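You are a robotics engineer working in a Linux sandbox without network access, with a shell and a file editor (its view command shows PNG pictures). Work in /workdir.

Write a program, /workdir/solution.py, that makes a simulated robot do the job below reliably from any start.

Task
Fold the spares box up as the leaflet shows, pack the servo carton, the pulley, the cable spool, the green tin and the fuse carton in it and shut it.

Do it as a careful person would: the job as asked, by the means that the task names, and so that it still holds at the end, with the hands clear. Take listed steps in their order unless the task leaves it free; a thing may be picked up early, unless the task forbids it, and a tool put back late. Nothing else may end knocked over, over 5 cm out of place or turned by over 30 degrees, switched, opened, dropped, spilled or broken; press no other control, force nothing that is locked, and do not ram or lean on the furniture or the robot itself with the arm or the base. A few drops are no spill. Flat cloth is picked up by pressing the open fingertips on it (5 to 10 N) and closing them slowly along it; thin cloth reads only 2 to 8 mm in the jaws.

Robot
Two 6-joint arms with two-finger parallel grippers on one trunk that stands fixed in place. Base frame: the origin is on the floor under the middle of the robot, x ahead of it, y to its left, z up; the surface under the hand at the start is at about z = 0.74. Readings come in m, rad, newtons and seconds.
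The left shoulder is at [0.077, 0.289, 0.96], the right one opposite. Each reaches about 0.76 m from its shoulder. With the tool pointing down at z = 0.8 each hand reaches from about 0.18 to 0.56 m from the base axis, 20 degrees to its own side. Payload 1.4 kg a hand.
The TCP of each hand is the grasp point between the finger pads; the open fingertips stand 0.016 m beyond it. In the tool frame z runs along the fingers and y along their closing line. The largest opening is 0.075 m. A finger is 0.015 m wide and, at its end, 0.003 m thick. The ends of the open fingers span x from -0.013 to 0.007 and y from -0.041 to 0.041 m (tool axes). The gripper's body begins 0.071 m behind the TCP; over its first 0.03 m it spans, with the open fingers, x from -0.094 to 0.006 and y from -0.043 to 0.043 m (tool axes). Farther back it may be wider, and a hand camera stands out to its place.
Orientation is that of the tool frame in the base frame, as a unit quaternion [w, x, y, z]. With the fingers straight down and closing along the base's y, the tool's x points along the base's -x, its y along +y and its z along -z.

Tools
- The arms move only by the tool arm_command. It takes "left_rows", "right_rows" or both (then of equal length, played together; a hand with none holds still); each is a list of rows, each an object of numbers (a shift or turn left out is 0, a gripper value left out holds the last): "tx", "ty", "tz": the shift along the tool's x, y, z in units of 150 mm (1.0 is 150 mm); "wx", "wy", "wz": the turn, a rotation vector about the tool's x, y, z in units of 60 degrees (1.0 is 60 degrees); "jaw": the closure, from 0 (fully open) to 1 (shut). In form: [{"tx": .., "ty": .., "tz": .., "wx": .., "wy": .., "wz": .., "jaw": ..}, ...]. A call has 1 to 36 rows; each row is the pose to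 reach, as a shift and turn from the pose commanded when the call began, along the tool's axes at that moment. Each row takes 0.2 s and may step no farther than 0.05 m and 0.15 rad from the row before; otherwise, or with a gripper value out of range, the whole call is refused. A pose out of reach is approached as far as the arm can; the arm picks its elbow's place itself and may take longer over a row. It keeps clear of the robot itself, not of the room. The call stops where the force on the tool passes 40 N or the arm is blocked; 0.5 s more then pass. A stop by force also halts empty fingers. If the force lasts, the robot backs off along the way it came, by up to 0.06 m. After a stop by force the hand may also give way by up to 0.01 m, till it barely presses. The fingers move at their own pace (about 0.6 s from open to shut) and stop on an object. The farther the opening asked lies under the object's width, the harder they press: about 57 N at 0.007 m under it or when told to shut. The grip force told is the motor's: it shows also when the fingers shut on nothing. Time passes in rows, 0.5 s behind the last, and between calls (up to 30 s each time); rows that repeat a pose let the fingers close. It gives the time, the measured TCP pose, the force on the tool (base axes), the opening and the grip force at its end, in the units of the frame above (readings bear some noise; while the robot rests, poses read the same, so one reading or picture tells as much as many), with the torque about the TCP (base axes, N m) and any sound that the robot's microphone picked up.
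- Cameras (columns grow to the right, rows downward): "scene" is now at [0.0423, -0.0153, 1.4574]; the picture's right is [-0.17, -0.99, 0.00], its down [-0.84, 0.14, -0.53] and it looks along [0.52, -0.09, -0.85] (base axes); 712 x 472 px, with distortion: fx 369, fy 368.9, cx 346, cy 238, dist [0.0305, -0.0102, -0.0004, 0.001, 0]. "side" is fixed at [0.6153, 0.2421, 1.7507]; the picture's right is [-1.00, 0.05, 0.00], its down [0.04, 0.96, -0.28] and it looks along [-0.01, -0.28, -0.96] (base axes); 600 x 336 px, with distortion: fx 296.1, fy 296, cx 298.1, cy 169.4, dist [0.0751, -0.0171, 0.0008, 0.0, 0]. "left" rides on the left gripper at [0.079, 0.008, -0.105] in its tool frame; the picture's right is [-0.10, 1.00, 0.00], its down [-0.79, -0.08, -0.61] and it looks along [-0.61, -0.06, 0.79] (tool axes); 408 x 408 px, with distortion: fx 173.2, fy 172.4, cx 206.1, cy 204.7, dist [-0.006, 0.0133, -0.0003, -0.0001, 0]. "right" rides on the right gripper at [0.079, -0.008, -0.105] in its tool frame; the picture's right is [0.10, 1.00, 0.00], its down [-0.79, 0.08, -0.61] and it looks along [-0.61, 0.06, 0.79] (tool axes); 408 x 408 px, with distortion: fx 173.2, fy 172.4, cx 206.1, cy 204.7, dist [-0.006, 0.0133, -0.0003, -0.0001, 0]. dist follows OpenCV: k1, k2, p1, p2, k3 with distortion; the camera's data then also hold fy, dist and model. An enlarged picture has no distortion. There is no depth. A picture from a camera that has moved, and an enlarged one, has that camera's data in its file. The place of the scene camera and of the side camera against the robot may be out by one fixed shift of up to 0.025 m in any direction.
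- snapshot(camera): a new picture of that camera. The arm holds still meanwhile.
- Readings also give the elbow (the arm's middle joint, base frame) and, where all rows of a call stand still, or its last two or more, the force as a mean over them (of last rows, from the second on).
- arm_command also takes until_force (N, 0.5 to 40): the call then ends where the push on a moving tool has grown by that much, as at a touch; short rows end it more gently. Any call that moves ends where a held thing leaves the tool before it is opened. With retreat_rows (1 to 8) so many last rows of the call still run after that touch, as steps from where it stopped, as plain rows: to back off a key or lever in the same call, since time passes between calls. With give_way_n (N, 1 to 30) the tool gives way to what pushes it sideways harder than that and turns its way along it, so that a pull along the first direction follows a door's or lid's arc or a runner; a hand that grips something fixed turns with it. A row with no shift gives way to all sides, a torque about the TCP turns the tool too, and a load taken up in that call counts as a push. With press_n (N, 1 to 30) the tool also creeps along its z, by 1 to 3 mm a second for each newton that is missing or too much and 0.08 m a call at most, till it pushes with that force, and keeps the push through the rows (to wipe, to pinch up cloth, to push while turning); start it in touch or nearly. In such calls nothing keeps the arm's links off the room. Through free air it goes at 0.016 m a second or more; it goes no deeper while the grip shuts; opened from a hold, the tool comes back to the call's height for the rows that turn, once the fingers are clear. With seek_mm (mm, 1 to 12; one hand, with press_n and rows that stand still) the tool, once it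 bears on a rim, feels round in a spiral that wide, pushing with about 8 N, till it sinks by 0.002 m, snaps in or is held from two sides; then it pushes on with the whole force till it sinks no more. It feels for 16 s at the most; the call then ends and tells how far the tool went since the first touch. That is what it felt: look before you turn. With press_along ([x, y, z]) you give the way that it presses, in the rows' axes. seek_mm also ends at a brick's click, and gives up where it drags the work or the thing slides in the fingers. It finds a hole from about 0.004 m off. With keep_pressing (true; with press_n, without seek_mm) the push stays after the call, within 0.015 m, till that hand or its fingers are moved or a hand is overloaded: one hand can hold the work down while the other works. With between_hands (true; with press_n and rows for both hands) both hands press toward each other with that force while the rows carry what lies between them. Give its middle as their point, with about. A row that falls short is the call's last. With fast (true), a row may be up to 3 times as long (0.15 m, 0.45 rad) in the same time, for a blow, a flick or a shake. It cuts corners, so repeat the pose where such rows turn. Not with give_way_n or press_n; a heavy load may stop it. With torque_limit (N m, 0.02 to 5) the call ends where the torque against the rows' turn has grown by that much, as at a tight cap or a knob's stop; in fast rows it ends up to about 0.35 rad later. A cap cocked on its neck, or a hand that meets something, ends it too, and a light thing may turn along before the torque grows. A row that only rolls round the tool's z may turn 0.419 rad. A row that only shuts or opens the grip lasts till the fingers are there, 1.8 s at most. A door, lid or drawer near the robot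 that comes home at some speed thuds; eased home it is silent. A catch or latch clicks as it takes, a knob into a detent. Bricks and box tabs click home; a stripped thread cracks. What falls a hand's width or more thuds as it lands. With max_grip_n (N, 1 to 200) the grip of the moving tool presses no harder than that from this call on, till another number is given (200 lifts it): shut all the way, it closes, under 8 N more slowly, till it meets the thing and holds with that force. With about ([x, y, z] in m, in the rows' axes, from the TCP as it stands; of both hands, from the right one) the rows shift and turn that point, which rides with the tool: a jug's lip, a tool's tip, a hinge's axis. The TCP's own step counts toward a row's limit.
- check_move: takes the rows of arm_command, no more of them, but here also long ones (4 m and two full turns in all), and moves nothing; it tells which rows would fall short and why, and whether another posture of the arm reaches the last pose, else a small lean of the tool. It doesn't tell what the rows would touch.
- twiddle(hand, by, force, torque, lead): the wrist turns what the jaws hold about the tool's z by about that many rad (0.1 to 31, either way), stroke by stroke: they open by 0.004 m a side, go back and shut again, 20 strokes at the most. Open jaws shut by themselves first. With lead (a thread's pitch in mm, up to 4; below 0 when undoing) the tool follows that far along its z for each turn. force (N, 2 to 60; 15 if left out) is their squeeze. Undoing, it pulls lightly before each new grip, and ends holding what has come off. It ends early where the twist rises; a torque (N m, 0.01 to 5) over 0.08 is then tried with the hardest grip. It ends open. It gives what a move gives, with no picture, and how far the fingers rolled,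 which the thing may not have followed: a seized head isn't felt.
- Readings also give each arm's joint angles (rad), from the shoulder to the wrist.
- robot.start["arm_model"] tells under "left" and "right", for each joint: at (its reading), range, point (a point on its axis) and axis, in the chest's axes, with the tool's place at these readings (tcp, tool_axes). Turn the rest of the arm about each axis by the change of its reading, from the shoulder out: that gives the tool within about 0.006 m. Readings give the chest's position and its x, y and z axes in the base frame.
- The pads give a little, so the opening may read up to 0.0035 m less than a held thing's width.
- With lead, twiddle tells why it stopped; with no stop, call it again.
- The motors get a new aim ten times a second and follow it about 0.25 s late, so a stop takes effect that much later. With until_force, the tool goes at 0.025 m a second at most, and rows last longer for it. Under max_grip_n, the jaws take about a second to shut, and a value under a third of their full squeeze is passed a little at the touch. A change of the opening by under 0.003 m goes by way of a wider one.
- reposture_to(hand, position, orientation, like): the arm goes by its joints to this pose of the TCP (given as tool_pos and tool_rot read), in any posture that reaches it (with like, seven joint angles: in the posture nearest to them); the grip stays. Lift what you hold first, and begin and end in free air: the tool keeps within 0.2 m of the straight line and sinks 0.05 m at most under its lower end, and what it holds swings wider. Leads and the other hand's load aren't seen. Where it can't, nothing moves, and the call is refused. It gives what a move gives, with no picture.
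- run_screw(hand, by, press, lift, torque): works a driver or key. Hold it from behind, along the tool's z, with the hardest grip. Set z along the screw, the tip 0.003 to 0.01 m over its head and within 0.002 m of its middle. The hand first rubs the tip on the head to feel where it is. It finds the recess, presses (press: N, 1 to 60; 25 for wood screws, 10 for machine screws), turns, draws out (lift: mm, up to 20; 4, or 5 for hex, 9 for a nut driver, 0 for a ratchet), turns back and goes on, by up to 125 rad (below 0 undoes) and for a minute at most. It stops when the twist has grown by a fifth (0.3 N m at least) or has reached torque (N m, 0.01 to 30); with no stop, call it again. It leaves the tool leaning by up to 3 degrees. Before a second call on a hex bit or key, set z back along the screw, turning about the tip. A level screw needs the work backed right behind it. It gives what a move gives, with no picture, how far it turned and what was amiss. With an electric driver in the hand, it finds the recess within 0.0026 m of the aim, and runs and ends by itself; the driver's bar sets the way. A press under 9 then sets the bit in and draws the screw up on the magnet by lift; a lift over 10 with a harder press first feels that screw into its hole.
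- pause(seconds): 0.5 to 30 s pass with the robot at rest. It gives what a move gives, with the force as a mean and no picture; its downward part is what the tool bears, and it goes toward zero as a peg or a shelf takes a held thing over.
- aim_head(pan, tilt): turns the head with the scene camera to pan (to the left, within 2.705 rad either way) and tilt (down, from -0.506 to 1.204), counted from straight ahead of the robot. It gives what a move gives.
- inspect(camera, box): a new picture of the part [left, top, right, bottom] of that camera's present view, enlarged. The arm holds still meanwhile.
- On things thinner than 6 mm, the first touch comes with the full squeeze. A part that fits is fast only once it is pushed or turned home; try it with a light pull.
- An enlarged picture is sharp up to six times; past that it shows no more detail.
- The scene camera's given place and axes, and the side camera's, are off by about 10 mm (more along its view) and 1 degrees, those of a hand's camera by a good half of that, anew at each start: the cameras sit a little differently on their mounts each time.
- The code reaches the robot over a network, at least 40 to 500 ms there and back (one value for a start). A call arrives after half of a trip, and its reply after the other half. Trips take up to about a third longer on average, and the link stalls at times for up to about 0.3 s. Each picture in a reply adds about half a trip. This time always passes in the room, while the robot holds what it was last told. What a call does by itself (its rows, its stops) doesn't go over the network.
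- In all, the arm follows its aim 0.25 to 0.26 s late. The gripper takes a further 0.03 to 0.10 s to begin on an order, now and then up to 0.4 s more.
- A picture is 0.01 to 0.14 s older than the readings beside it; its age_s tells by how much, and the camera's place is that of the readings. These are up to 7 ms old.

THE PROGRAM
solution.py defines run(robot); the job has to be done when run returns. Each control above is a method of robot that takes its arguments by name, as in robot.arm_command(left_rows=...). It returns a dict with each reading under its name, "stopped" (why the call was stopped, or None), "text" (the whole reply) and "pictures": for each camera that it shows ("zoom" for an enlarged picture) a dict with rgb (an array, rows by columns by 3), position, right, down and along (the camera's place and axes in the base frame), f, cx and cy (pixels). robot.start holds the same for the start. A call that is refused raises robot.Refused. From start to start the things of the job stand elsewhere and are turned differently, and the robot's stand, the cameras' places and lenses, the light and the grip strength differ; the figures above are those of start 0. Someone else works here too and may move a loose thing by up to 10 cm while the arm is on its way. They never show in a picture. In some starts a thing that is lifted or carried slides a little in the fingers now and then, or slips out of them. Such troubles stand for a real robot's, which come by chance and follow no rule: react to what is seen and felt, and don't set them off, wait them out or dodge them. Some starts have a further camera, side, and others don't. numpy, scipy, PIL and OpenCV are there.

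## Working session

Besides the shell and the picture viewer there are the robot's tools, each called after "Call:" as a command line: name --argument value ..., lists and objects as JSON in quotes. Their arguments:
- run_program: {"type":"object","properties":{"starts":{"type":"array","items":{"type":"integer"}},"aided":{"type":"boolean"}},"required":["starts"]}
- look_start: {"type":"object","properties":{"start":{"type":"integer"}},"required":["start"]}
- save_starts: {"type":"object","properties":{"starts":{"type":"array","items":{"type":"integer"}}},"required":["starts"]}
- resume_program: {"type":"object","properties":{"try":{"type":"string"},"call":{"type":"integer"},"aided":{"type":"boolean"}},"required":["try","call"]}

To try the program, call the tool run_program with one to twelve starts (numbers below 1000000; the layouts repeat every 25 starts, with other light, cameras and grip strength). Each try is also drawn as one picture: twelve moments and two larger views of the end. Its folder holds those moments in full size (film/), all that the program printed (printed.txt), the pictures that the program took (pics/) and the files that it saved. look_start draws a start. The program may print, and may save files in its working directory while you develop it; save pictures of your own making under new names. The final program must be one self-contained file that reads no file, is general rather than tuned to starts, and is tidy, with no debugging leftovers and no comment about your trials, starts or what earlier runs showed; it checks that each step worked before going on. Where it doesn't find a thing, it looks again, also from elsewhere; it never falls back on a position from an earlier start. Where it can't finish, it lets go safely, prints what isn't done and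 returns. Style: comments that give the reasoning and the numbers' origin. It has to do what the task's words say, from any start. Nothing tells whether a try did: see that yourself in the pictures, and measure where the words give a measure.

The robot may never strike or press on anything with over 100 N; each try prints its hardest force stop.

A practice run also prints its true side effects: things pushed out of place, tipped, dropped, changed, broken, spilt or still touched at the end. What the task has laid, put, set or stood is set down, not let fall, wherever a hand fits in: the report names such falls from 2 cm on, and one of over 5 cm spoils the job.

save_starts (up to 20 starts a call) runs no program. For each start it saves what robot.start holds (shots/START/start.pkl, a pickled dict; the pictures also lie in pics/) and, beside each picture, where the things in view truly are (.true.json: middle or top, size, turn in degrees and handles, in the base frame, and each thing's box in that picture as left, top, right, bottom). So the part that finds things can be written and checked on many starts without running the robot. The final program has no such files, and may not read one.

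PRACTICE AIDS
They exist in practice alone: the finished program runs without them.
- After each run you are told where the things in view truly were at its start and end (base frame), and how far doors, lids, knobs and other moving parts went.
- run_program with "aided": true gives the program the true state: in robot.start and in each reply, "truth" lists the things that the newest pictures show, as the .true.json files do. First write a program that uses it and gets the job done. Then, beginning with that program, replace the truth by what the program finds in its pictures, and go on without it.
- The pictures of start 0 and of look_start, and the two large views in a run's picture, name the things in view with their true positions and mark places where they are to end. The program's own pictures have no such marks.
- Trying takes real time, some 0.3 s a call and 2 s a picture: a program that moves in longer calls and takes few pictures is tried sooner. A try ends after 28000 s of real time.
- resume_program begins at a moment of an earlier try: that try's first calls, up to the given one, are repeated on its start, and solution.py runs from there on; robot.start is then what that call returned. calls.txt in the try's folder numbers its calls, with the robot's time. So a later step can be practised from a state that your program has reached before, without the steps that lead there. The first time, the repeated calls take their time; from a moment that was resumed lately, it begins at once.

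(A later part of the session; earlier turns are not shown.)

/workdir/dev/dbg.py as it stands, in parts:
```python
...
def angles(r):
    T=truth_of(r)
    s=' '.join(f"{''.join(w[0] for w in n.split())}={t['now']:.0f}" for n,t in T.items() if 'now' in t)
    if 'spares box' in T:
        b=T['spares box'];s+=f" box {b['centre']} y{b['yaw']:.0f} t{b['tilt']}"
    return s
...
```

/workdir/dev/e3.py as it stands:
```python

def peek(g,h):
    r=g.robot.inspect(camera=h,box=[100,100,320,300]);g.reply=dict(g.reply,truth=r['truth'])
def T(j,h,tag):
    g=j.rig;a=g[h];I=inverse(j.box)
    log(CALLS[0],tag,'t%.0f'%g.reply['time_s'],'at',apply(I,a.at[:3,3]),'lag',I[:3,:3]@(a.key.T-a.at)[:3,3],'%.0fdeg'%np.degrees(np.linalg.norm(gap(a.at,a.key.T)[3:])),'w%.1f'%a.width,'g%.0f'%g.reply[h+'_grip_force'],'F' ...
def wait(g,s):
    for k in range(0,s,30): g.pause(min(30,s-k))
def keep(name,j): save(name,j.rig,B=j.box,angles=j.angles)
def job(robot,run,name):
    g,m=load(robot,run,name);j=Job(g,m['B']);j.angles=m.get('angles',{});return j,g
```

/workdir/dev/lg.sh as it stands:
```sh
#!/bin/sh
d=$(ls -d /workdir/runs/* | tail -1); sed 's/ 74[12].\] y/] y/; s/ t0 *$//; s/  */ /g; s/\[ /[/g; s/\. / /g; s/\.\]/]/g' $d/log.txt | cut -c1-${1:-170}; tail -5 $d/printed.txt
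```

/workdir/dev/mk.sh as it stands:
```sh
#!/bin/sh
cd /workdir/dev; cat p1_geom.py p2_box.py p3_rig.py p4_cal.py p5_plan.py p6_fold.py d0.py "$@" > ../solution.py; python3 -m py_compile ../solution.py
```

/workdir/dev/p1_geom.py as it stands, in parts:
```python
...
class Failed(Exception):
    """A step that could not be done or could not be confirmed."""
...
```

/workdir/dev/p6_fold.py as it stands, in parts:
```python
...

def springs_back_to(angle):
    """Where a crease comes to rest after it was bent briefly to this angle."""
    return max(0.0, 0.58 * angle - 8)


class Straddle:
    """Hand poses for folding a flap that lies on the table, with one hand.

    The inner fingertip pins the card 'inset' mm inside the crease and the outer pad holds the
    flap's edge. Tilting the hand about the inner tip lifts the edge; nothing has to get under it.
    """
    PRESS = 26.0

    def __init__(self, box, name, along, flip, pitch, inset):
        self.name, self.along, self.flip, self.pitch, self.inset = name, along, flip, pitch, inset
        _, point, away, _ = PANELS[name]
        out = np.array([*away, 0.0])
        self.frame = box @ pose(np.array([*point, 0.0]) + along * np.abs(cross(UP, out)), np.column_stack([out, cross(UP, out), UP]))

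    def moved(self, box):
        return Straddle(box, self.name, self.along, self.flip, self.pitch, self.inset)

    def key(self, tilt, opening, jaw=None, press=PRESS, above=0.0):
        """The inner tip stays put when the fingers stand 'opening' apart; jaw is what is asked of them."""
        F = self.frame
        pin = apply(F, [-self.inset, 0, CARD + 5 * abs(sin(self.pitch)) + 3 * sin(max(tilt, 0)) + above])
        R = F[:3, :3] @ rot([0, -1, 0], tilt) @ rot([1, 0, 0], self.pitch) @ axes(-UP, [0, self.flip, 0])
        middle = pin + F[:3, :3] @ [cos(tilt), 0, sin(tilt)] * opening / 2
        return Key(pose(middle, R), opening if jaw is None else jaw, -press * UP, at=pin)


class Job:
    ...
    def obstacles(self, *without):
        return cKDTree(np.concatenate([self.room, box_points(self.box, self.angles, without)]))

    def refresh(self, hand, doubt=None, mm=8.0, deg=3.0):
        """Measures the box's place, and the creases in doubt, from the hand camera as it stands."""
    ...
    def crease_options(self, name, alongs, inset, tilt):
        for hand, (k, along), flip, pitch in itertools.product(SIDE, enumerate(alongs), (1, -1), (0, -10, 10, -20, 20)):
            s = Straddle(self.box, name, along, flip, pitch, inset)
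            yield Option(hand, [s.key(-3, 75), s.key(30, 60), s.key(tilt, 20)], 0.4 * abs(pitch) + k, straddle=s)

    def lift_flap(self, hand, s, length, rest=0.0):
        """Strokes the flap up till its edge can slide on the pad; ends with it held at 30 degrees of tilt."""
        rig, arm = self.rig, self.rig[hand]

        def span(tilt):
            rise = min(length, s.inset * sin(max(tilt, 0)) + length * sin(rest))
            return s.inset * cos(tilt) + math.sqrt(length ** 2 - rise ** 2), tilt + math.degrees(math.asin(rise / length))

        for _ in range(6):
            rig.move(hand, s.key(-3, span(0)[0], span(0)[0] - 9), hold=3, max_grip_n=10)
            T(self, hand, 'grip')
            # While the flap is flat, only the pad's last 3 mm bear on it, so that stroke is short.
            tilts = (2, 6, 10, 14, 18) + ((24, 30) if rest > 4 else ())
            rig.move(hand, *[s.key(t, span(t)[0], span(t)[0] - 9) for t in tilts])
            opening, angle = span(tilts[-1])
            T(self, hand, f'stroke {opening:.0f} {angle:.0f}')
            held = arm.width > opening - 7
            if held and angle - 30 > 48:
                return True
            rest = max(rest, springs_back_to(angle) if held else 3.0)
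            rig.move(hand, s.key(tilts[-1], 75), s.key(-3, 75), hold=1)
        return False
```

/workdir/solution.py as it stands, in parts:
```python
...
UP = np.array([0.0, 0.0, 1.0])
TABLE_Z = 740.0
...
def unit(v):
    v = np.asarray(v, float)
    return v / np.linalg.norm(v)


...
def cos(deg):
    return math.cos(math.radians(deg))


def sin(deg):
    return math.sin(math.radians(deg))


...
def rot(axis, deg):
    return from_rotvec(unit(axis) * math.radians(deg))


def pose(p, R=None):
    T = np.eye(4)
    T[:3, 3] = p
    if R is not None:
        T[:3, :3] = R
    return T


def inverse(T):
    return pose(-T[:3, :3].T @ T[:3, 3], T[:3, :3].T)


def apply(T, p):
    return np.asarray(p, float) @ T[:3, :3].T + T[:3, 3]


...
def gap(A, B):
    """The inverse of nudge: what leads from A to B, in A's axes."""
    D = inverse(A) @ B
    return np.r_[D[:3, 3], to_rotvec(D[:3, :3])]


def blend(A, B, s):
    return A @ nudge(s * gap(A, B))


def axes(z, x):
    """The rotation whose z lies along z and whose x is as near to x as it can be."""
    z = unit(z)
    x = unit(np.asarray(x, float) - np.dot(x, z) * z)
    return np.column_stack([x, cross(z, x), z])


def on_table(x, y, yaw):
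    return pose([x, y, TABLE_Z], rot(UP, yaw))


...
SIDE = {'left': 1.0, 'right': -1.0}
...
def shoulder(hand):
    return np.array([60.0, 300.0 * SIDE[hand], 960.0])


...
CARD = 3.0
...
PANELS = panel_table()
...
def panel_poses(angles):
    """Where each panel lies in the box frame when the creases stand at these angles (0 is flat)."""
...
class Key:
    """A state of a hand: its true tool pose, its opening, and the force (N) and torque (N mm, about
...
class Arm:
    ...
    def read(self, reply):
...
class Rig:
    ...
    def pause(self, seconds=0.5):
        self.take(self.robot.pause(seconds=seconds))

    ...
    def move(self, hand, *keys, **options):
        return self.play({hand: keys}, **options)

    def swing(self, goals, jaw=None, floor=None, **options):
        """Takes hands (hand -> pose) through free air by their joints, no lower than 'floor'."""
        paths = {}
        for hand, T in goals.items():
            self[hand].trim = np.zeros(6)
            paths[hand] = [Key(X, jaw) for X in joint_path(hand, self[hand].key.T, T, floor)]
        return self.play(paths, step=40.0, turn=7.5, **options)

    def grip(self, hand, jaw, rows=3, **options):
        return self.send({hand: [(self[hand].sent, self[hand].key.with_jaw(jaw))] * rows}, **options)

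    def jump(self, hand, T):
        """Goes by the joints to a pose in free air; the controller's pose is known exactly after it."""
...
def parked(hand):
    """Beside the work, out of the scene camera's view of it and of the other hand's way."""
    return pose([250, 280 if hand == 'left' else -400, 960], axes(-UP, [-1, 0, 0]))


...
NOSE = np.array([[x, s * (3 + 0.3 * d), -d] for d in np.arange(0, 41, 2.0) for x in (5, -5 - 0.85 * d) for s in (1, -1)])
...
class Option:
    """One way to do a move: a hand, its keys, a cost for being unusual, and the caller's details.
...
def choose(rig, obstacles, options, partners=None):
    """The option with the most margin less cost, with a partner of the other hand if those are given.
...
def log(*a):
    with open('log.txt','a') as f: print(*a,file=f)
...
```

```bash
/workdir/dev/lg.sh
```

```text
right side 21.238998676425922 ('left', -1, 0)
 fit left 609 0.99 {}
 box [336 110.7] -83.6
43 down t79 at [126.9 1 -0.3] lag [-2 -1 1.4] 1deg w74.4 g0 F [-2 -1 24] box[343 111] y-84
44 grip t80 at [124.8 1.4 -0.5] lag [-2.9 -1.4 1.7] 1deg w66.7 g8 F [0 1 25] box[343 109] y-84
45 stroke 67 27 t82 at [115 -0 9.1] lag [4.5 0 5.2] 2deg w57.7 g0 F [-1 0 24] box[343 109] y-84
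47 grip t86 at [124.9 1.7 -0.3] lag [-3 -1.7 1.5] 1deg w66.0 g10 F [0 0 25] box[343 109] y-84
48 stroke 67 31 t88 at [117 -0.4 9.7] lag [2.2 0.4 4.6] 1deg w61.2 g0 F [2 0 25] rs=2 box[343 109] y-84
50 grip t92 at [124.8 2.3 -0.3] lag [-3.1 -2.3 1.5] 1deg w66.4 g11 F [0 0 26] rs=2 box[344 109] y-84
51 stroke 61 56 t94 at [113.2 -1 15.6] lag [0.8 1 4.2] 1deg w59.6 g7 F [2 0 25] rs=50 box[344 109] y-84
53 grip t97 at [123.2 2.7 -0.1] lag [-3.3 -2.7 1.4] 1deg w62.1 g13 F [1 1 25] rs=21 box[344 109] y-84
54 stroke 54 73 t99 at [111.9 -1.7 14.1] lag [-1.1 1.7 3.8] 1deg w52.4 g7 F [2 1 23] rs=65 box[344 109] y-84
56 grip t103 at [122.8 3.2 0.1] lag [-4.7 -3.2 1.3] 1deg w57.9 g15 F [0 0 25] rs=29 box[344 109] y-84
57 stroke 46 86 t105 at [108.8 -1.3 11.7] lag [-1.4 1.3 4.3] 1deg w40.9 g1 F [4 1 22] rs=83 box[344 109] y-84
58 parallel t106 at [101.1 -1.6 5.9] lag [-3.9 1.6 4.2] 1deg w19.8 g0 F [3 -1 23] rs=110 box[344 109] y-84
59 bent 0 t108 at [97.6 -1.3 6.6] lag [-3.7 1.3 5.1] 1deg w14.3 g0 F [4 0 22] rs=129 box[344 109] y-84
60 rest t110 at [123 1.1 7.8] lag [-8.4 -1.1 0.5] 3deg w54.0 g0 F [0 0 23] rs=65 box[344 109] y-84
62 bent 15 t114 at [97.6 -1.2 6.2] lag [-3.7 1.2 5.5] 1deg w13.7 g0 F [6 1 24] rs=130 box[344 109] y-84
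64 rest t132 at [122.8 1.1 7.8] lag [-8.2 -1.1 0.5] 3deg w54.2 g0 F [0 0 24] rs=76 box[344 109] y-84
66 bent 30 t136 at [97.3 -1.4 6.3] lag [-3.4 1.4 5.4] 2deg w13.9 g0 F [4 0 23] rs=130 box[344 109] y-84
68 held t167 at [96.6 -1.4 6.3] lag [-2.8 1.4 5.4] 1deg w14.0 g0 F [4 0 23] rs=130 box[344 110] y-84
69 rest t169 at [122.6 0.9 7.7] lag [-8 -0.9 0.6] 3deg w54.6 g0 F [-1 -1 25] rs=77 box[344 110] y-84
71 bent 60 t173 at [96.5 -1.4 6 ] lag [-2.7 1.4 5.7] 2deg w12.8 g0 F [5 1 22] rs=131 box[344 110] y-84
74 rest t236 at [121.8 0.7 7.8] lag [-7.2 -0.7 0.5] 3deg w54.6 g0 F [0 0 24] rs=77 box[344 111] y-84
76 bent 120 t240 at [95.5 -1.2 6.3] lag [-1.7 1.2 5.4] 1deg w13.7 g0 F [4 -2 22] rs=131 box[344 111] y-84
81 rest t364 at [119.5 1.5 7.6] lag [-4.9 -1.5 0.7] 3deg w54.0 g0 F [1 -1 24] rs=78 box[344 112] y-84
 fit left 498 0.97 {'right side': (77, 0.5)}
 box [337.3 111.4] -83.9
83 away t367 at [116.9 -3.1 82 ] lag [1 2.4 3.9] 1deg w60.0 g0 F [1 1 -1] rs=78 box[344 113] y-84
left side 21.23899867642581 ('left', 1, 0)
 fit left 633 0.99 {'right side': (75, 1.0)}
 box [338.4 112.2] -83.9
87 down t376 at [-129.1 0.5 1.9] lag [4.1 -0.5 -0.9] 2deg w75.0 g0 F [1 0 26] box[344 113] y-84
88 grip t377 at [-123 -2.4 6 ] lag [0 0 0] 0deg w69.0 g0 F [0 1 28] box[344 112] y-84 t0 stopped in row 4 (left hand): the force on the tool passed its limit a
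89 stroke 67 27 t380 at [-119.4 1.1 12.3] lag [-0 -1.1 2 ] 0deg w57.5 g0 F [1 -1 27] ls=4 box[344 112] y-84
91 grip t383 at [-127.4 0.3 1.5] lag [5.5 -0.3 -0.3] 2deg w67.3 g7 F [1 0 29] ls=4 box[344 113] y-84
92 stroke 67 31 t385 at [-121.1 0.9 13.4] lag [1.9 -0.9 0.8] 0deg w62.8 g8 F [0 1 28] ls=32 box[344 113] y-84
94 grip t388 at [-127.6 0.4 1.8] lag [6 -0.4 -0.6] 2deg w66.4 g7 F [0 0 29] ls=10 box[344 114] y-84
95 stroke 61 56 t390 at [-115.3 1 17.9] lag [1.2 -1 1.9] 0deg w56.6 g7 F [0 -1 27] ls=59 box[344 114] y-84
97 grip t394 at [-125.8 1.2 1.7] lag [5.9 -1.2 -0.4] 1deg w60.9 g14 F [-1 0 30] ls=26 box[344 114] y-84
98 stroke 54 73 t396 at [-111.2 1 15.3] lag [0.4 -1 2.6] 0deg w46.6 g2 F [1 -1 27] ls=80 box[344 114] y-84
100 grip t399 at [-124.3 -1.2 1.2] lag [4.3 1.2 0.1] 1deg w57.1 g1 F [-1 0 30] ls=37 box[344 114] y-84
101 stroke 54 73 t401 at [-111.5 0.8 14.9] lag [0.7 -0.8 3 ] 1deg w45.8 g0 F [-1 -2 27] ls=80 box[344 114] y-84
103 grip t405 at [-124.5 -0.2 1.6] lag [4.5 0.2 -0.3] 1deg w57.2 g1 F [-1 0 29] ls=39 box[344 115] y-84
104 stroke 54 73 t407 at [-111.7 0.9 15.5] lag [0.9 -0.9 2.4] 1deg w47.1 g0 F [0 2 27] ls=79 box[344 115] y-84
no
```

```bash
cd /workdir
cd dev; python3 - <<'E'
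s=open('p6_fold.py').read()
s=s.replace("PRESS = 26.0","PRESS = 23.0")
s=s[:s.index("    def lift_flap")]
s=s.replace('''def springs_back_to(angle):
    """Where a crease comes to rest after it was bent briefly to this angle."""
    return max(0.0, 0.58 * angle - 8)

''','''# A crease keeps half of a brief bend, and 0.6 of it once it has been held for SET seconds.
KEEPS, SET = 0.6, 12.0


def leaning(direction, deg):
    """The tool's z when the hand leans this far from upright towards a level direction."""
    return -UP * cos(deg) - unit([direction[0], direction[1], 0]) * sin(deg)


def against(R, point, push, depth):
    """The pose in which the shut fingers' lowest 'depth' mm just touch a face at this point."""
    nose = NOSE @ R.T
    return pose(point - push * (nose[nose[:, 2] <= depth] @ push).max(), R)


def raised(key, mm):
    return Key(pose(UP * mm) @ key.T, key.jaw)

''')
s+='''    def fold_flap(self, hand, s, length):
        """Strokes a flap up till its edge slides on the pad, and closes the jaws till it lies against it.

        Ends with the hand tilted by 30 degrees and the flap at about 115; tells whether it got there.
        """
        rig, arm = self.rig, self.rig[hand]
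        rig.move(hand, s.key(-5, 75, press=0, above=8), s.key(-5, 75, press=0), s.key(-5, 75, press=10), s.key(-5, 75), step=14)
        flat, rest = None, 0.0

        def span(tilt):
            rise = min(length, s.inset * sin(max(tilt, 0)) + length * sin(rest))
            return s.inset * cos(tilt) + max(1.5, math.sqrt(length ** 2 - rise ** 2))

        for _ in range(8):
            rig.move(hand, s.key(-5, span(0), span(0) - 18), hold=4, max_grip_n=16 if rest < 8 else 10)
            T(self, hand, 'grip')
            flat = flat or arm.width + length * (1 - cos(self.angles.get(s.name, 0.0)))
            rest = max(rest, math.degrees(math.acos(np.clip(1 - (flat - arm.width) / length, 0, 1))) - 4)
            # While the flap is flat, only the pad's last 3 mm bear on it, so that stroke is short.
            tilts = (-1, 2, 5, 8, 11, 14, 18) if rest < 8 else (2, 8, 13, 19, 25, 30)
            rig.move(hand, *[s.key(t, span(t), span(t) - 10) for t in tilts])
            T(self, hand, f'stroke {rest:.0f}')
            if rest > 17:
                rig.move(hand, s.key(30, s.inset * cos(30) + 1.5, s.inset * cos(30) - 2), step=4, hold=2)
                T(self, hand, 'close')
                if arm.width < s.inset + 4:
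                    return True
            elif arm.width > span(tilts[-1]) - 7:
                rest = max(rest, 9.0)
            rig.move(hand, s.key(tilts[-1], 75), s.key(-5, 75))
        return False

    def crease(self, name, alongs, inset, length, finish, tilt):
        rig = self.rig
        option = choose(rig, self.obstacles(), self.crease_options(name, alongs, inset, tilt))[1]
        hand, s = option.hand, option.straddle
        log(name, hand, s.along, s.flip, s.pitch, option.margin)
        self.go({hand: s.key(-5, 75, above=65)})
        self.refresh(hand)
        s = s.moved(self.box)
        if self.fold_flap(hand, s, length):
            finish(hand, s)
        T(self, hand, 'bent')
        rig.move(hand, s.key(22, 45), s.key(8, 72), s.key(4, 72, press=0), s.key(4, 72, press=0, above=80), hold=1)
        T(self, hand, 'left')
        return hand

    def go(self, keys):
        """Brings hands to keys above the work; the hand that isn't needed is parked first."""
        rig = self.rig
        idle = {h: parked(h) for h in SIDE if h not in keys and np.abs(gap(rig[h].key.T, parked(h))[:3]).max() > 10}
        if idle:
            rig.swing(idle, floor=TABLE_Z + 110)
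        for hand, key in keys.items():
            rig.swing({hand: key.T}, key.jaw, floor=TABLE_Z + 100, hold=1)

    def side(self, name):
        def finish(hand, s):
            self.rig.move(hand, *[s.key(t, s.inset * cos(t) + 1.5, s.inset * cos(t) - 2) for t in (38, 44, 49)], hold=1)
            self.rig.pause(SET)

        hand = self.crease(name, (0,), 24, 45, finish, 49)
        self.angles[name] = 80
        fit = self.refresh(hand, {name: 20})
        self.angles[name] = fit.angles[name]

    def pins(self, spots):
        """Ways to hold the floor down with shut fingers at one of these spots (box frame)."""
        for hand, (k, spot) in itertools.product(SIDE, enumerate(spots)):
            p = apply(self.box, [*spot, CARD])
            home = shoulder(hand) - p
            for lean, off in itertools.product((0, 15, 30, 42), (0, -35, 35, -70, 70)):
                way = rot(UP, off) @ home
                key = Key(pose(p + UP * 5 * sin(lean), axes(leaning(way, lean), [*way[:2], 0])), 0, -18 * UP)
                yield Option(hand, [key], 0.05 * lean + 0.02 * abs(off) + 0.3 * k)

    def pin(self, option):
        key = option.keys[0]
        self.go({option.hand: raised(key, 70)})
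        self.rig.move(option.hand, raised(key, 8), raised(key, 0), key, step=14, hold=1)

    def unpin(self, option):
        key = option.keys[0]
        self.rig.move(option.hand, raised(key, 0), raised(key, 100))

    def ear_keys(self, name, R, bend, steps=10):
        side = PANELS[name][0]
        _, (_, y), (_, away), _ = PANELS[name]
        spot = [PANELS[side][1][0] + PANELS[side][2][0] * 27, y + away * 34, 0]
        keys = []
        for angle in np.linspace(-22, bend, steps + 1):
            # The push stands the side upright as it goes.
            lean = np.interp(angle, [0, 60], [self.angles[side], 88])
            T = self.box @ panel_poses({side: lean, name: angle})[name]
            push = T[:3, 2]
            keys.append(Key(against(R, apply(T, spot), push, 16), 0, push * np.interp(angle, [0, bend], [0, 2.5])))
        return keys

    def ear_options(self, name):
        side = PANELS[name][0]
        across, away = PANELS[side][2][0], PANELS[name][2][1]
        for hand in SIDE:
            home = shoulder(hand) - apply(self.box, [across * 100, away * 90, 0])
            for lean, turn in itertools.product((0, 14, 28), (0, 30, 60, 90, -30, -60, 120, 180)):
                # The fingers' straight edge leads, so that their wide part trails clear of the side.
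                x = self.box[:3, :3] @ [across * sin(turn), -away * cos(turn), 0]
                R = axes(leaning(home, lean), x)
                yield Option(hand, self.ear_keys(name, R, 140, 3), 0.3 * lean + 0.04 * abs(turn - 20), R=R)

    def ear(self, name):
        rig = self.rig
        across, away = PANELS[PANELS[name][0]][2][0], PANELS[name][2][1]
        spots = [(-across * x, -away * y) for x, y in ((40, 30), (0, 30), (40, -10), (70, 10), (-40, 40), (70, -30))]
        _, option, pin = choose(rig, self.obstacles(name), self.ear_options(name), list(self.pins(spots)))
        hand = option.hand
        log(name, hand, option.margin, option.cost, pin.margin, pin.cost)
        self.pin(pin)
        keys = self.ear_keys(name, option.R, 140)
        self.go({pin.hand: None, hand: raised(keys[0], 55)})
        self.refresh(hand)
        keys = self.ear_keys(name, option.R, 140)
        rig.move(hand, *keys, hold=1)
        T(self, hand, 'bent')
        rig.pause(SET)
        peek(rig, hand)
        T(self, hand, 'held')
        rig.move(hand, *[raised(k, 0) for k in keys[-2:4:-1]], raised(keys[5], 70), hold=1)
        self.angles[name] = 80
        fit = self.refresh(hand, {name: 15})
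        T(self, hand, 'left')
        self.unpin(pin)

    def wall_grips(self, targets):
        """Ways to take the box by a side wall, with keys for each of these box poses."""
        for hand, name, flip, pitch, y in itertools.product(SIDE, ('left side', 'right side'), (1, -1), (0, -15, 15, -30, 30), (0, -30, 30)):
            if self.angles.get(name, 0) > 55:
                G = pose([PANELS[name][1][0], y, 20], rot([1, 0, 0], pitch) @ axes(-UP, [0, flip, 0]))
                yield Option(hand, [Key(B @ G, 40) for B in targets], 0.2 * abs(pitch) + 0.03 * abs(y), G=G, name=name)

    def slide(self, target):
        rig = self.rig
        option = choose(rig, cKDTree(np.r_[self.room, [[0, 0, 0]]]), self.wall_grips([self.box, blend(self.box, target, 0.5), target]))[1]
        hand, G = option.hand, option.G
        log('slide', hand, option.name, option.margin, option.cost)
        self.go({hand: raised(option.keys[0], 70)})
        self.refresh(hand)
        rig.move(hand, Key(self.box @ G, 40))
        rig.grip(hand, 0, 5, max_grip_n=40)
        T(self, hand, 'gripped')
        rig.move(hand, Key(target @ G, 0), step=10, turn=3, hold=1)
        self.box = target
        T(self, hand, 'slid')
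        rig.grip(hand, 40, 3)
        rig.move(hand, Key(pose(70 * UP) @ target @ G), hold=1)
        self.refresh(hand)
        T(self, hand, 'left')
'''
s=s.replace('''            rig.swing({hand: key.T}, key.jaw, floor=TABLE_Z + 100, hold=1)''','''            if key is not None:
                rig.swing({hand: key.T}, key.jaw, floor=TABLE_Z + 100, hold=1)''')
s=s.replace("            T = self.box @ panel_poses({side: lean, name: angle})[name]\n            push = T[:3, 2]\n            keys.append(Key(against(R, apply(T, spot), push, 16)","            E = self.box @ panel_poses({side: lean, name: angle})[name]\n            push = E[:3, 2]\n            keys.append(Key(against(R, apply(E, spot), push, 16)")
open('p6_fold.py','w').write(s)
E
cat > e2.py <<'E'
def run(robot):
    j,g=job(robot,9,'cal')
    g.jump('left',parked('left'))
    j.side('right side');j.side('left side')
    j.slide(on_table(375,0,-95));keep('sides',j)
    for n in('right front ear','left front ear','right back ear','left back ear'): j.ear(n)
    j.go({});keep('ears',j)
E
./mk.sh e3.py e2.py
cat > t7.py <<'E'
exec(open('/workdir/solution.py').read())
import time
class R: start={};Refused=Exception
j,g=job(R,9,'cal')
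for name in('right side','left side'):
    sc,o,_=choose(g,j.obstacles(),j.crease_options(name,(0,),24,49));print(name,sc,o and (o.hand,o.straddle.flip,o.straddle.pitch))
j.angles={'right side':80,'left side':80};t=on_table(375,0,-95)
sc,o,_=choose(g,cKDTree([[0,0,0]]),j.wall_grips([j.box,t]));print(sc,o.hand,o.name)
j.box=t
for name in('right front ear','left front ear','right back ear','left back ear'):
    t0=time.time();across, away = PANELS[PANELS[name][0]][2][0], PANELS[name][2][1]
    spots = [(-across * x, -away * y) for x, y in ((40, 30), (0, 30), (40, -10), (70, 10), (-40, 40), (70, -30))]
    sc,o,p=choose(g,j.obstacles(name),j.ear_options(name),list(j.pins(spots)));print(name,sc,o and (o.hand,o.margin,o.cost,p.margin,p.cost),time.time()-t0);j.angles[name]=80
print([apply(inverse(t),k.T[:3,3]) for k in j.ear_keys(name,o.R,140)])
E
python3 t7.py
```

```text
right side 19.666114360970823 ('left', -1, 0)
left side 19.666114360970937 ('left', 1, 0)
25.0 left left side
right front ear 16.4 ('right', 25.0, 7.0, 25.0, 1.6) 0.38721537590026855
left front ear 16.63846434648565 ('left', 21.038464346485654, 1.6, 25.0, 2.8000000000000003) 0.41290760040283203
right back ear 23.45 ('right', 25.0, 0.8, 25.0, 0.75) 0.24665546417236328
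left back ear 23.1 ('left', 25.0, 0.4, 25.0, 1.5) 0.3139817714691162
[array([-150. ,   96.1,   22.1]), array([-140.4,  105. ,   23.8]), array([-126.3,  109.9,   26.6]), array([-110. ,  109. ,   28.8]), array([-98.6, 105.8,  29.5]), array([-89.1, 100.3,  29.4]), array([-82.3,  92.3,  29.5]), array([-78.2,  82.1,  29.7]), array([-77.7,  70.5,  29.7]), array([-80.5,  59.9,  29.6]), array([-84.1,  52.7,  29.5])]
```

Call:
resume_program --try "009_start16" --call 39 --aided true

```text
start 16: the program crashed; ended at 198 s after 54 calls; force stops 1, the hardest at 40 N; side effects: none; picture: runs/024_start16/film.png
truly, at the start (base frame, m): spares box middle [0.343, 0.111, 0.741], turned -84.0 degrees; servo carton middle [0.406, 0.399, 0.757], turned 139.0 degrees; spares box inside top [0.345, 0.112, 0.743], turned -84.0 degrees; pulley middle [0.334, 0.469, 0.756], turned 139.0 degrees; cable spool middle [0.473, 0.474, 0.756], turned 139.0 degrees; green tin middle [0.412, 0.559, 0.756], turned 139.0 degrees; fuse carton middle [0.526, 0.551, 0.755], turned 139.0 degrees; spares box right front ear middle [0.257, -0.033, 0.741], turned to -0.0 degrees (shut 90.0, open 0.0); spares box front wall middle [0.244, 0.1, 0.741], turned to -0.0 degrees (shut 90.0, open 0.0); spares box wall top middle [0.219, 0.098, 0.741], turned to -0.0 degrees (shut 90.0, open 0.0); spares box inner wall middle [0.193, 0.095, 0.741], turned to -0.0 degrees (shut 90.0, open 0.0); spares box right side middle [0.358, -0.022, 0.741], turned to 0.0 degrees (shut 90.0, open 0.0); spares tray middle [0.432, 0.503, 0.746], turned 139.0 degrees; spares box left side middle [0.328, 0.245, 0.741], turned to 0.0 degrees (shut 90.0, open 0.0); spares box right back ear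 middle [0.456, -0.011, 0.741], turned to 0.0 degrees (shut 90.0, open 0.0); spares box back wall middle [0.442, 0.122, 0.741], turned to -0.0 degrees (shut 90.0, open 0.0)
truly, at the end (base frame, m): spares box middle [0.347, 0.141, 0.741], turned -83.0 degrees; servo carton middle [0.406, 0.399, 0.757], turned 139.0 degrees; spares box inside top [0.348, 0.141, 0.743], turned -83.0 degrees; pulley middle [0.334, 0.469, 0.756], turned 139.0 degrees; cable spool middle [0.473, 0.474, 0.756], turned 139.0 degrees; green tin middle [0.412, 0.559, 0.756], turned 139.0 degrees; fuse carton middle [0.526, 0.551, 0.755], turned 139.0 degrees; spares box left side middle [0.331, 0.274, 0.742], turned to 0.1 degrees (shut 90.0, open 0.0); spares box left back ear middle [0.429, 0.285, 0.742], turned to 0.6 degrees (shut 90.0, open 0.0); spares box left front ear middle [0.23, 0.262, 0.742], turned to 0.3 degrees (shut 90.0, open 0.0); spares box back wall middle [0.445, 0.153, 0.742], turned to 0.0 degrees (shut 90.0, open 0.0); spares box front wall middle [0.248, 0.13, 0.742], turned to 0.0 degrees (shut 90.0, open 0.0); spares box wall top middle [0.222, 0.127, 0.742], turned to -0.0 degrees (shut 90.0, open 0.0); spares box inner wall middle [0.197, 0.124, 0.742], turned to -0.0 degrees (shut 90.0, open 0.0); spares box left lid wing middle [0.527, 0.287, 0.742], turned to 0.1 degrees (shut 90.0, open 0.0); spares box lid middle [0.539, 0.163, 0.742], turned to -0.0 degrees (shut 90.0, open 0.0)
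truly, parts that move: spares box right front ear turns from 90 (shut) to 0 (open) degrees: -0 at the start, -0 to 0.1 on the way, 0.1 at the end; spares box front wall turns from 90 (shut) to 0 (open) degrees: -0 at the start, -0 to 0.5 on the way, 0 at the end; spares box wall top turns from 90 (shut) to 0 (open) degrees: -0 at the start, -0 to -0 on the way, -0 at the end; spares box inner wall turns from 90 (shut) to 0 (open) degrees: -0 at the start, -0 to -0 on the way, -0 at the end; spares box right side turns from 90 (shut) to 0 (open) degrees: 0 at the start, 0 to 61.5 on the way, 28.7 at the end; spares box left side turns from 90 (shut) to 0 (open) degrees: 0 at the start, 0 to 0.2 on the way, 0.1 at the end; spares box right back ear turns from 90 (shut) to 0 (open) degrees: 0 at the start, 0 to 0.2 on the way, 0.2 at the end; spares box back wall turns from 90 (shut) to 0 (open) degrees: -0 at the start, -0 to 0.1 on the way, 0 at the end
Traceback (most recent call last):
  File "solution.py", line 1191, in run
    j.slide(on_table(375,0,-95));keep('sides',j)
    ~~~~~~~^^^^^^^^^^^^^^^^^^^^^
  File "solution.py", line 1098, in slide
    hand, G = option.hand, option.G
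              ^^^^^^^^^^^
AttributeError: 'NoneType' object has no attribute 'hand'
```

```bash
/workdir/dev/lg.sh 150 | sed "s/ at \[[^]]*\]//"
```

```text
right side left 0 -1 0 19.666114360970823
 fit left 613 0.99 {}
 box [335.8 110.2] -83.5
45 grip t83 lag [-7.3 -1.3 -0.1] 2deg w61.1 g12 F [-1 -1 22] box[344 107] y-84
46 stroke 0 t86 lag [-3.8 -2.1 3.1] 1deg w56.9 g0 F [1 0 21] box[344 107] y-84
48 grip t89 lag [-10.5 -2 0.2] 2deg w60.3 g15 F [0 0 22] box[344 104] y-84
49 stroke 7 t92 lag [-5.6 -1.6 3.2] 1deg w55.5 g0 F [2 0 21] rs=1 box[344 105] y-84
51 grip t95 lag [-10.1 -4 0.3] 3deg w60.0 g15 F [0 0 22] rs=1 box[345 104] y-84
52 stroke 9 t98 lag [-6.1 -0.1 4.8] 1deg w51.5 g0 F [3 2 19] box[345 103] y-84
54 grip t101 lag [-10.6 -3.8 0.4] 3deg w59.9 g13 F [1 1 23] box[345 103] y-84
55 stroke 9 t103 lag [-5.6 0.3 5.7] 0deg w50.3 g0 F [4 0 19] rs=9 box[345 103] y-84
57 grip t106 lag [-10.8 -4.1 0.4] 2deg w59.2 g11 F [1 0 22] rs=9 box[345 103] y-84
58 stroke 13 t108 lag [-7.8 -0.3 4.2] 1deg w51.9 g6 F [5 1 18] rs=55 box[345 103] y-84
60 grip t112 lag [-10.8 -3.1 0.4] 2deg w54.6 g15 F [1 0 22] rs=23 box[346 104] y-84
61 stroke 27 t114 lag [-11.3 -1.5 3.8] 2deg w45.1 g6 F [7 1 17] rs=62 box[346 105] y-84
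62 close t115 lag [0 0 0] 0deg w57.6 g0 F [0 1 4] rs=29 box[345 109] y-84 t0 stopped in row 4 (left hand): the force on the tool p
64 grip t119 lag [-10 -5.5 1.1] 2deg w51.4 g7 F [2 0 26] rs=29 box[346 112] y-84
65 stroke 34 t121 lag [0 0 0] 0deg w36.5 g0 F [2 1 -1] rs=29 box[345 110] y-84 t0 stopped in row 6 (left hand): the arm was blocke
66 close t124 lag [-7.7 -0.4 4.4] 1deg w17.9 g0 F [7 -1 19] rs=29 box[345 114] y-84
68 bent t139 lag [3.1 -2.2 5.5] 3deg w12.0 g0 F [6 -1 21] rs=29 box[346 126] y-84
69 left t142 lag [7.2 2.9 12 ] 3deg w72.1 g0 F [0 -1 0] rs=29 box[345 127] y-84
 fit left 499 1.0 {'right side': (27, 0.9)}
 box [338.4 126.4] -84.1
left side left 0 1 0 19.666114360970937
 fit left 613 1.0 {'right side': (28, 0.9)}
 box [340.4 127.7] -83.9
75 grip t152 lag [11.5 2.3 -2.9] 3deg w56.3 g5 F [2 1 20] box[346 130] y-84
76 stroke 0 t154 lag [11.1 2.3 -0.5] 2deg w57.4 g0 F [0 0 20] box[346 131] y-84
78 grip t158 lag [13.9 2 -3.1] 4deg w56.0 g14 F [2 1 20] box[346 133] y-84
79 stroke 3 t160 lag [13.1 1.9 -0.7] 3deg w56.8 g0 F [-1 0 20] box[346 134] y-84
81 grip t163 lag [17.2 1.6 -3.6] 5deg w55.9 g15 F [0 0 22] box[346 136] y-84
82 stroke 4 t165 lag [14.9 1.6 -0.7] 3deg w56.0 g0 F [-1 -1 18] box[346 137] y-84
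84 grip t169 lag [20.3 1 -4.1] 5deg w55.7 g15 F [0 1 22] box[346 139] y-84
85 stroke 5 t172 lag [17.6 1 -1.2] 4deg w56.0 g0 F [0 0 19] box[346 139] y-84
87 grip t175 lag [21.8 0.8 -4.3] 6deg w51.7 g6 F [1 1 22] lbe=1 box[347 142] y-84
88 stroke 22 t178 lag [19.7 0.8 0.9] 5deg w44.6 g0 F [-1 1 17] lbe=1 box[347 142] y-84
89 close t180 lag [23 0.7 0.8] 4deg w17.1 g0 F [-3 0 19] lbe=1 box[347 142] y-84
91 bent t195 lag [22.5 1 2.9] 4deg w12.2 g0 F [-4 1 19] lbe=1 box[347 142] y-84
92 left t198 lag [8.8 2.8 -3.8] 3deg w72.1 g0 F [-1 1 -1] lbe=1 box[347 141] y-83
 fit left 604 0.98 {'right side': (28, 1.1), 'left side': (0, 1.3)}
 box [340 141.4] -83.1
    ~~~~~~~^^^^^^^^^^^^^^^^^^^^^
  File "solution.py", line 1098, in slide
    hand, G = option.hand, option.G
              ^^^^^^^^^^^
AttributeError: 'NoneType' object has no attribute 'hand'
```

```bash
cd /workdir/dev; python3 - <<'E'
s=open('p6_fold.py').read()
a=s.index("    def fold_flap");b=s.index("    def go(self")
s=s[:a]+'''    def stroke(self, hand, s, length, rest):
        """Lifts a flap from its rest by tilting the hand, and closes the jaws on it once it is steep enough.

        Returns the hand's tilt, and whether the flap now lies against the outer pad.
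        """
        rig, arm = self.rig, self.rig[hand]

        def span(tilt):
            rise = min(length, s.inset * sin(max(tilt, 0)) + length * sin(rest))
            return s.inset * cos(tilt) + max(1.5, math.sqrt(length ** 2 - rise ** 2))

        # The squeeze acts against the pinning tip's friction, which holds about half of the press.
        if (rig.move(hand, s.key(-3, 75, press=0, above=8), s.key(-3, 75, press=0), s.key(-3, 75, press=10), s.key(-3, 75), step=14, hold=1)
                or rig.move(hand, s.key(-3, span(0), span(0) - 9), hold=3, max_grip_n=13 if rest < 6 else 10)):
            return 0, False
        T(self, hand, f'grip {span(0):.0f}')
        short = min(0.0, arm.width + 1.5 - span(0))
        # While the flap is flat, only the pad's last 3 mm bear on it, so that stroke is short.
        tilts = (0, 3, 6, 10, 14, 18) if rest < 6 else (2, 8, 13, 19, 25, 30)
        stopped = rig.move(hand, *[s.key(t, span(t), span(t) + short - 9) for t in tilts])
        T(self, hand, f'stroke {span(tilts[-1]):.0f}')
        if stopped or rest < 17:
            return tilts[-1], False
        stopped = rig.move(hand, s.closed(30), step=3, hold=2)
        return 30, not stopped and arm.width < s.inset + 4

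    def crease(self, name, alongs, length, goal, finish, tilt):
        """Folds a flap that lies on the table till it rests at 'goal' degrees or more."""
        rig = self.rig
        option = choose(rig, self.obstacles(name), self.crease_options(name, alongs, 69 - length, tilt))[1]
        hand, s = option.hand, option.straddle
        log(name, hand, s.along, s.flip, s.pitch, option.margin)
        self.go({hand: s.key(0, 75, above=60)})
        for _ in range(9):
            fit = self.refresh(hand, {name: 15})
            rest = self.angles[name] = max(0.0, fit.angles[name])
            if rest >= goal:
                return
            s = s.moved(self.box, min(length - 3, 68.5 - length * cos(rest), 75 - length))
            rig.move(hand, s.key(-3, 75, press=0, above=20))
            reached, closed = self.stroke(hand, s, length, rest)
            self.angles[name] = min(rest + 15, 45)
            if closed:
                finish(hand, s)
                reached, self.angles[name] = 22, goal + 5
            T(self, hand, 'bent')
            rig.move(hand, s.key(reached, 50 if closed else 75, press=8), s.key(reached / 3, 75, press=0, above=3),
                     s.key(0, 75, press=0, above=60), hold=1)
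        raise Failed(f'the {name} would not fold')

'''+s[b:]
s=s.replace('''    def moved(self, box):
        return Straddle(box, self.name, self.along, self.flip, self.pitch, self.inset)
''','''    def moved(self, box, inset):
        return Straddle(box, self.name, self.along, self.flip, self.pitch, inset)

    def closed(self, tilt):
        """The flap lies flat against the outer pad, at 90 degrees more than the tilt."""
        return self.key(tilt, self.inset * cos(tilt) + 1.5, self.inset * cos(tilt) - 2)
''')
a=s.index("            self.rig.move(hand, *[s.key(t, s.inset * cos(t)");b=s.index("    def pins")
s=s[:a]+'''            self.rig.move(hand, *[s.closed(t) for t in (38, 44, 49)], hold=1)
            self.rig.pause(SET)

        self.crease(name, (0,), 45, 72, finish, 49)

'''+s[b:]
s=s.replace("PRESS = 23.0","PRESS = 24.0")
open('p6_fold.py','w').write(s)
E
cat > e2.py <<'E'
def run(robot):
    j,g=job(robot,9,'cal')
    g.jump('left',parked('left'))
    j.side('right side');j.side('left side')
    j.slide(on_table(375,0,-95));keep('sides',j)
    for n in('right front ear','left front ear','right back ear','left back ear'): j.ear(n)
    j.go({});keep('ears',j)
E
./mk.sh e3.py e2.py
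cat > lg.sh <<'E'
#!/bin/sh
d=$(ls -d /workdir/runs/* | tail -1); sed 's/ 74[12].\] y/] y/; s/ t0 *$//; s/  */ /g; s/\[ /[/g; s/\. / /g; s/\.\]/]/g; s/ at \[[^]]*\]//' $d/log.txt | grep -v '^ box' | cut -c1-${1:-170}
E
```

```text
(no output)
```

Call:
resume_program --try "009_start16" --call 39 --aided true

```text
start 16: the program crashed; ended at 358 s after 122 calls; force stops 2, the hardest at 40 N; side effects: spares box is still touched; spares box left back ear is still touched; picture: runs/025_start16/film.png
truly, at the start (base frame, m): spares box middle [0.343, 0.111, 0.741], turned -84.0 degrees; servo carton middle [0.406, 0.399, 0.757], turned 139.0 degrees; spares box inside top [0.345, 0.112, 0.743], turned -84.0 degrees; pulley middle [0.334, 0.469, 0.756], turned 139.0 degrees; cable spool middle [0.473, 0.474, 0.756], turned 139.0 degrees; green tin middle [0.412, 0.559, 0.756], turned 139.0 degrees; fuse carton middle [0.526, 0.551, 0.755], turned 139.0 degrees; spares box right front ear middle [0.257, -0.033, 0.741], turned to -0.0 degrees (shut 90.0, open 0.0); spares box front wall middle [0.244, 0.1, 0.741], turned to -0.0 degrees (shut 90.0, open 0.0); spares box wall top middle [0.219, 0.098, 0.741], turned to -0.0 degrees (shut 90.0, open 0.0); spares box inner wall middle [0.193, 0.095, 0.741], turned to -0.0 degrees (shut 90.0, open 0.0); spares box right side middle [0.358, -0.022, 0.741], turned to 0.0 degrees (shut 90.0, open 0.0); spares tray middle [0.432, 0.503, 0.746], turned 139.0 degrees; spares box left side middle [0.328, 0.245, 0.741], turned to 0.0 degrees (shut 90.0, open 0.0); spares box right back ear middle [0.456, -0.011, 0.741], turned to 0.0 degrees (shut 90.0, open 0.0); spares box back wall middle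 [0.442, 0.122, 0.741], turned to -0.0 degrees (shut 90.0, open 0.0)
truly, at the end (base frame, m): spares box middle [0.388, 0.009, 0.741], turned -94.0 degrees; servo carton middle [0.406, 0.399, 0.757], turned 139.0 degrees; spares box inside top [0.39, 0.009, 0.743], turned -94.0 degrees; pulley middle [0.334, 0.469, 0.756], turned 139.0 degrees; cable spool middle [0.473, 0.474, 0.756], turned 139.0 degrees; green tin middle [0.412, 0.559, 0.756], turned 139.0 degrees; fuse carton middle [0.526, 0.551, 0.755], turned 139.0 degrees; spares box left back ear middle [0.444, 0.113, 0.765], turned to 158.7 degrees (shut 90.0, open 0.0); spares box left side middle [0.396, 0.125, 0.764], turned to 76.4 degrees (shut 90.0, open 0.0); spares box right side middle [0.381, -0.109, 0.763], turned to 74.7 degrees (shut 90.0, open 0.0); spares box front wall middle [0.289, 0.015, 0.742], turned to 0.2 degrees (shut 90.0, open 0.0); spares box right front ear middle [0.279, -0.1, 0.764], turned to 3.8 degrees (shut 90.0, open 0.0); spares box wall top middle [0.263, 0.017, 0.742], turned to -0.1 degrees (shut 90.0, open 0.0); spares box back wall middle [0.487, 0.002, 0.741], turned to 0.0 degrees (shut 90.0, open 0.0); spares box right back ear middle [0.455, -0.089, 0.77], turned to 91.5 degrees (shut 90.0, open 0.0); spares box left front ear middle [0.321, 0.102, 0.77], turned to 90.6 degrees (shut 90.0, open 0.0)
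truly, parts that move: spares box right front ear turns from 90 (shut) to 0 (open) degrees: -0 at the start, -3.8 to 16.9 on the way, 3.8 at the end; spares box front wall turns from 90 (shut) to 0 (open) degrees: -0 at the start, -0.1 to 0.3 on the way, 0.2 at the end; spares box wall top turns from 90 (shut) to 0 (open) degrees: -0 at the start, -0.3 to -0 on the way, -0.1 at the end; spares box inner wall turns from 90 (shut) to 0 (open) degrees: -0 at the start, -0 to 1.4 on the way, 1.3 at the end; spares box right side turns from 90 (shut) to 0 (open) degrees: 0 at the start, 0 to 135.6 on the way, 74.7 at the end; spares box left side turns from 90 (shut) to 0 (open) degrees: 0 at the start, 0 to 136.1 on the way, 76.4 at the end; spares box right back ear turns from 90 (shut) to 0 (open) degrees: 0 at the start, -3.8 to 153.6 on the way, 91.5 at the end; spares box back wall turns from 90 (shut) to 0 (open) degrees: -0 at the start, -0.1 to 0.2 on the way, 0 at the end
Traceback (most recent call last):
  File "solution.py", line 1196, in run
    for n in('right front ear','left front ear','right back ear','left back ear'): j.ear(n)
                                                                                   ~~~~~^^^
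  File "solution.py", line 1086, in ear
    rig.move(hand, *[raised(k, 0) for k in keys[-2:4:-1]], raised(keys[5], 70), hold=1)
    ~~~~~~~~^^^^^^^^^^^^^^^^^^^^^^^^^^^^^^^^^^^^^^^^^^^^^^^^^^^^^^^^^^^^^^^^^^^^^^^^^^^
  File "solution.py", line 622, in move
    return self.play({hand: keys}, **options)
           ~~~~~~~~~^^^^^^^^^^^^^^^^^^^^^^^^^
  File "solution.py", line 597, in play
    ends = {h: (rows[h][-1][0], self[h].order(key)) for h, key in goals.items()}
                                ~~~~~~~~~~~~~^^^^^
  File "solution.py", line 555, in order
    raise Failed(f'the {self.hand} arm cannot reach {np.round(key.T[:3, 3])}')
<run_path>.Failed: the left arm cannot reach [487.  92. 839.]
```

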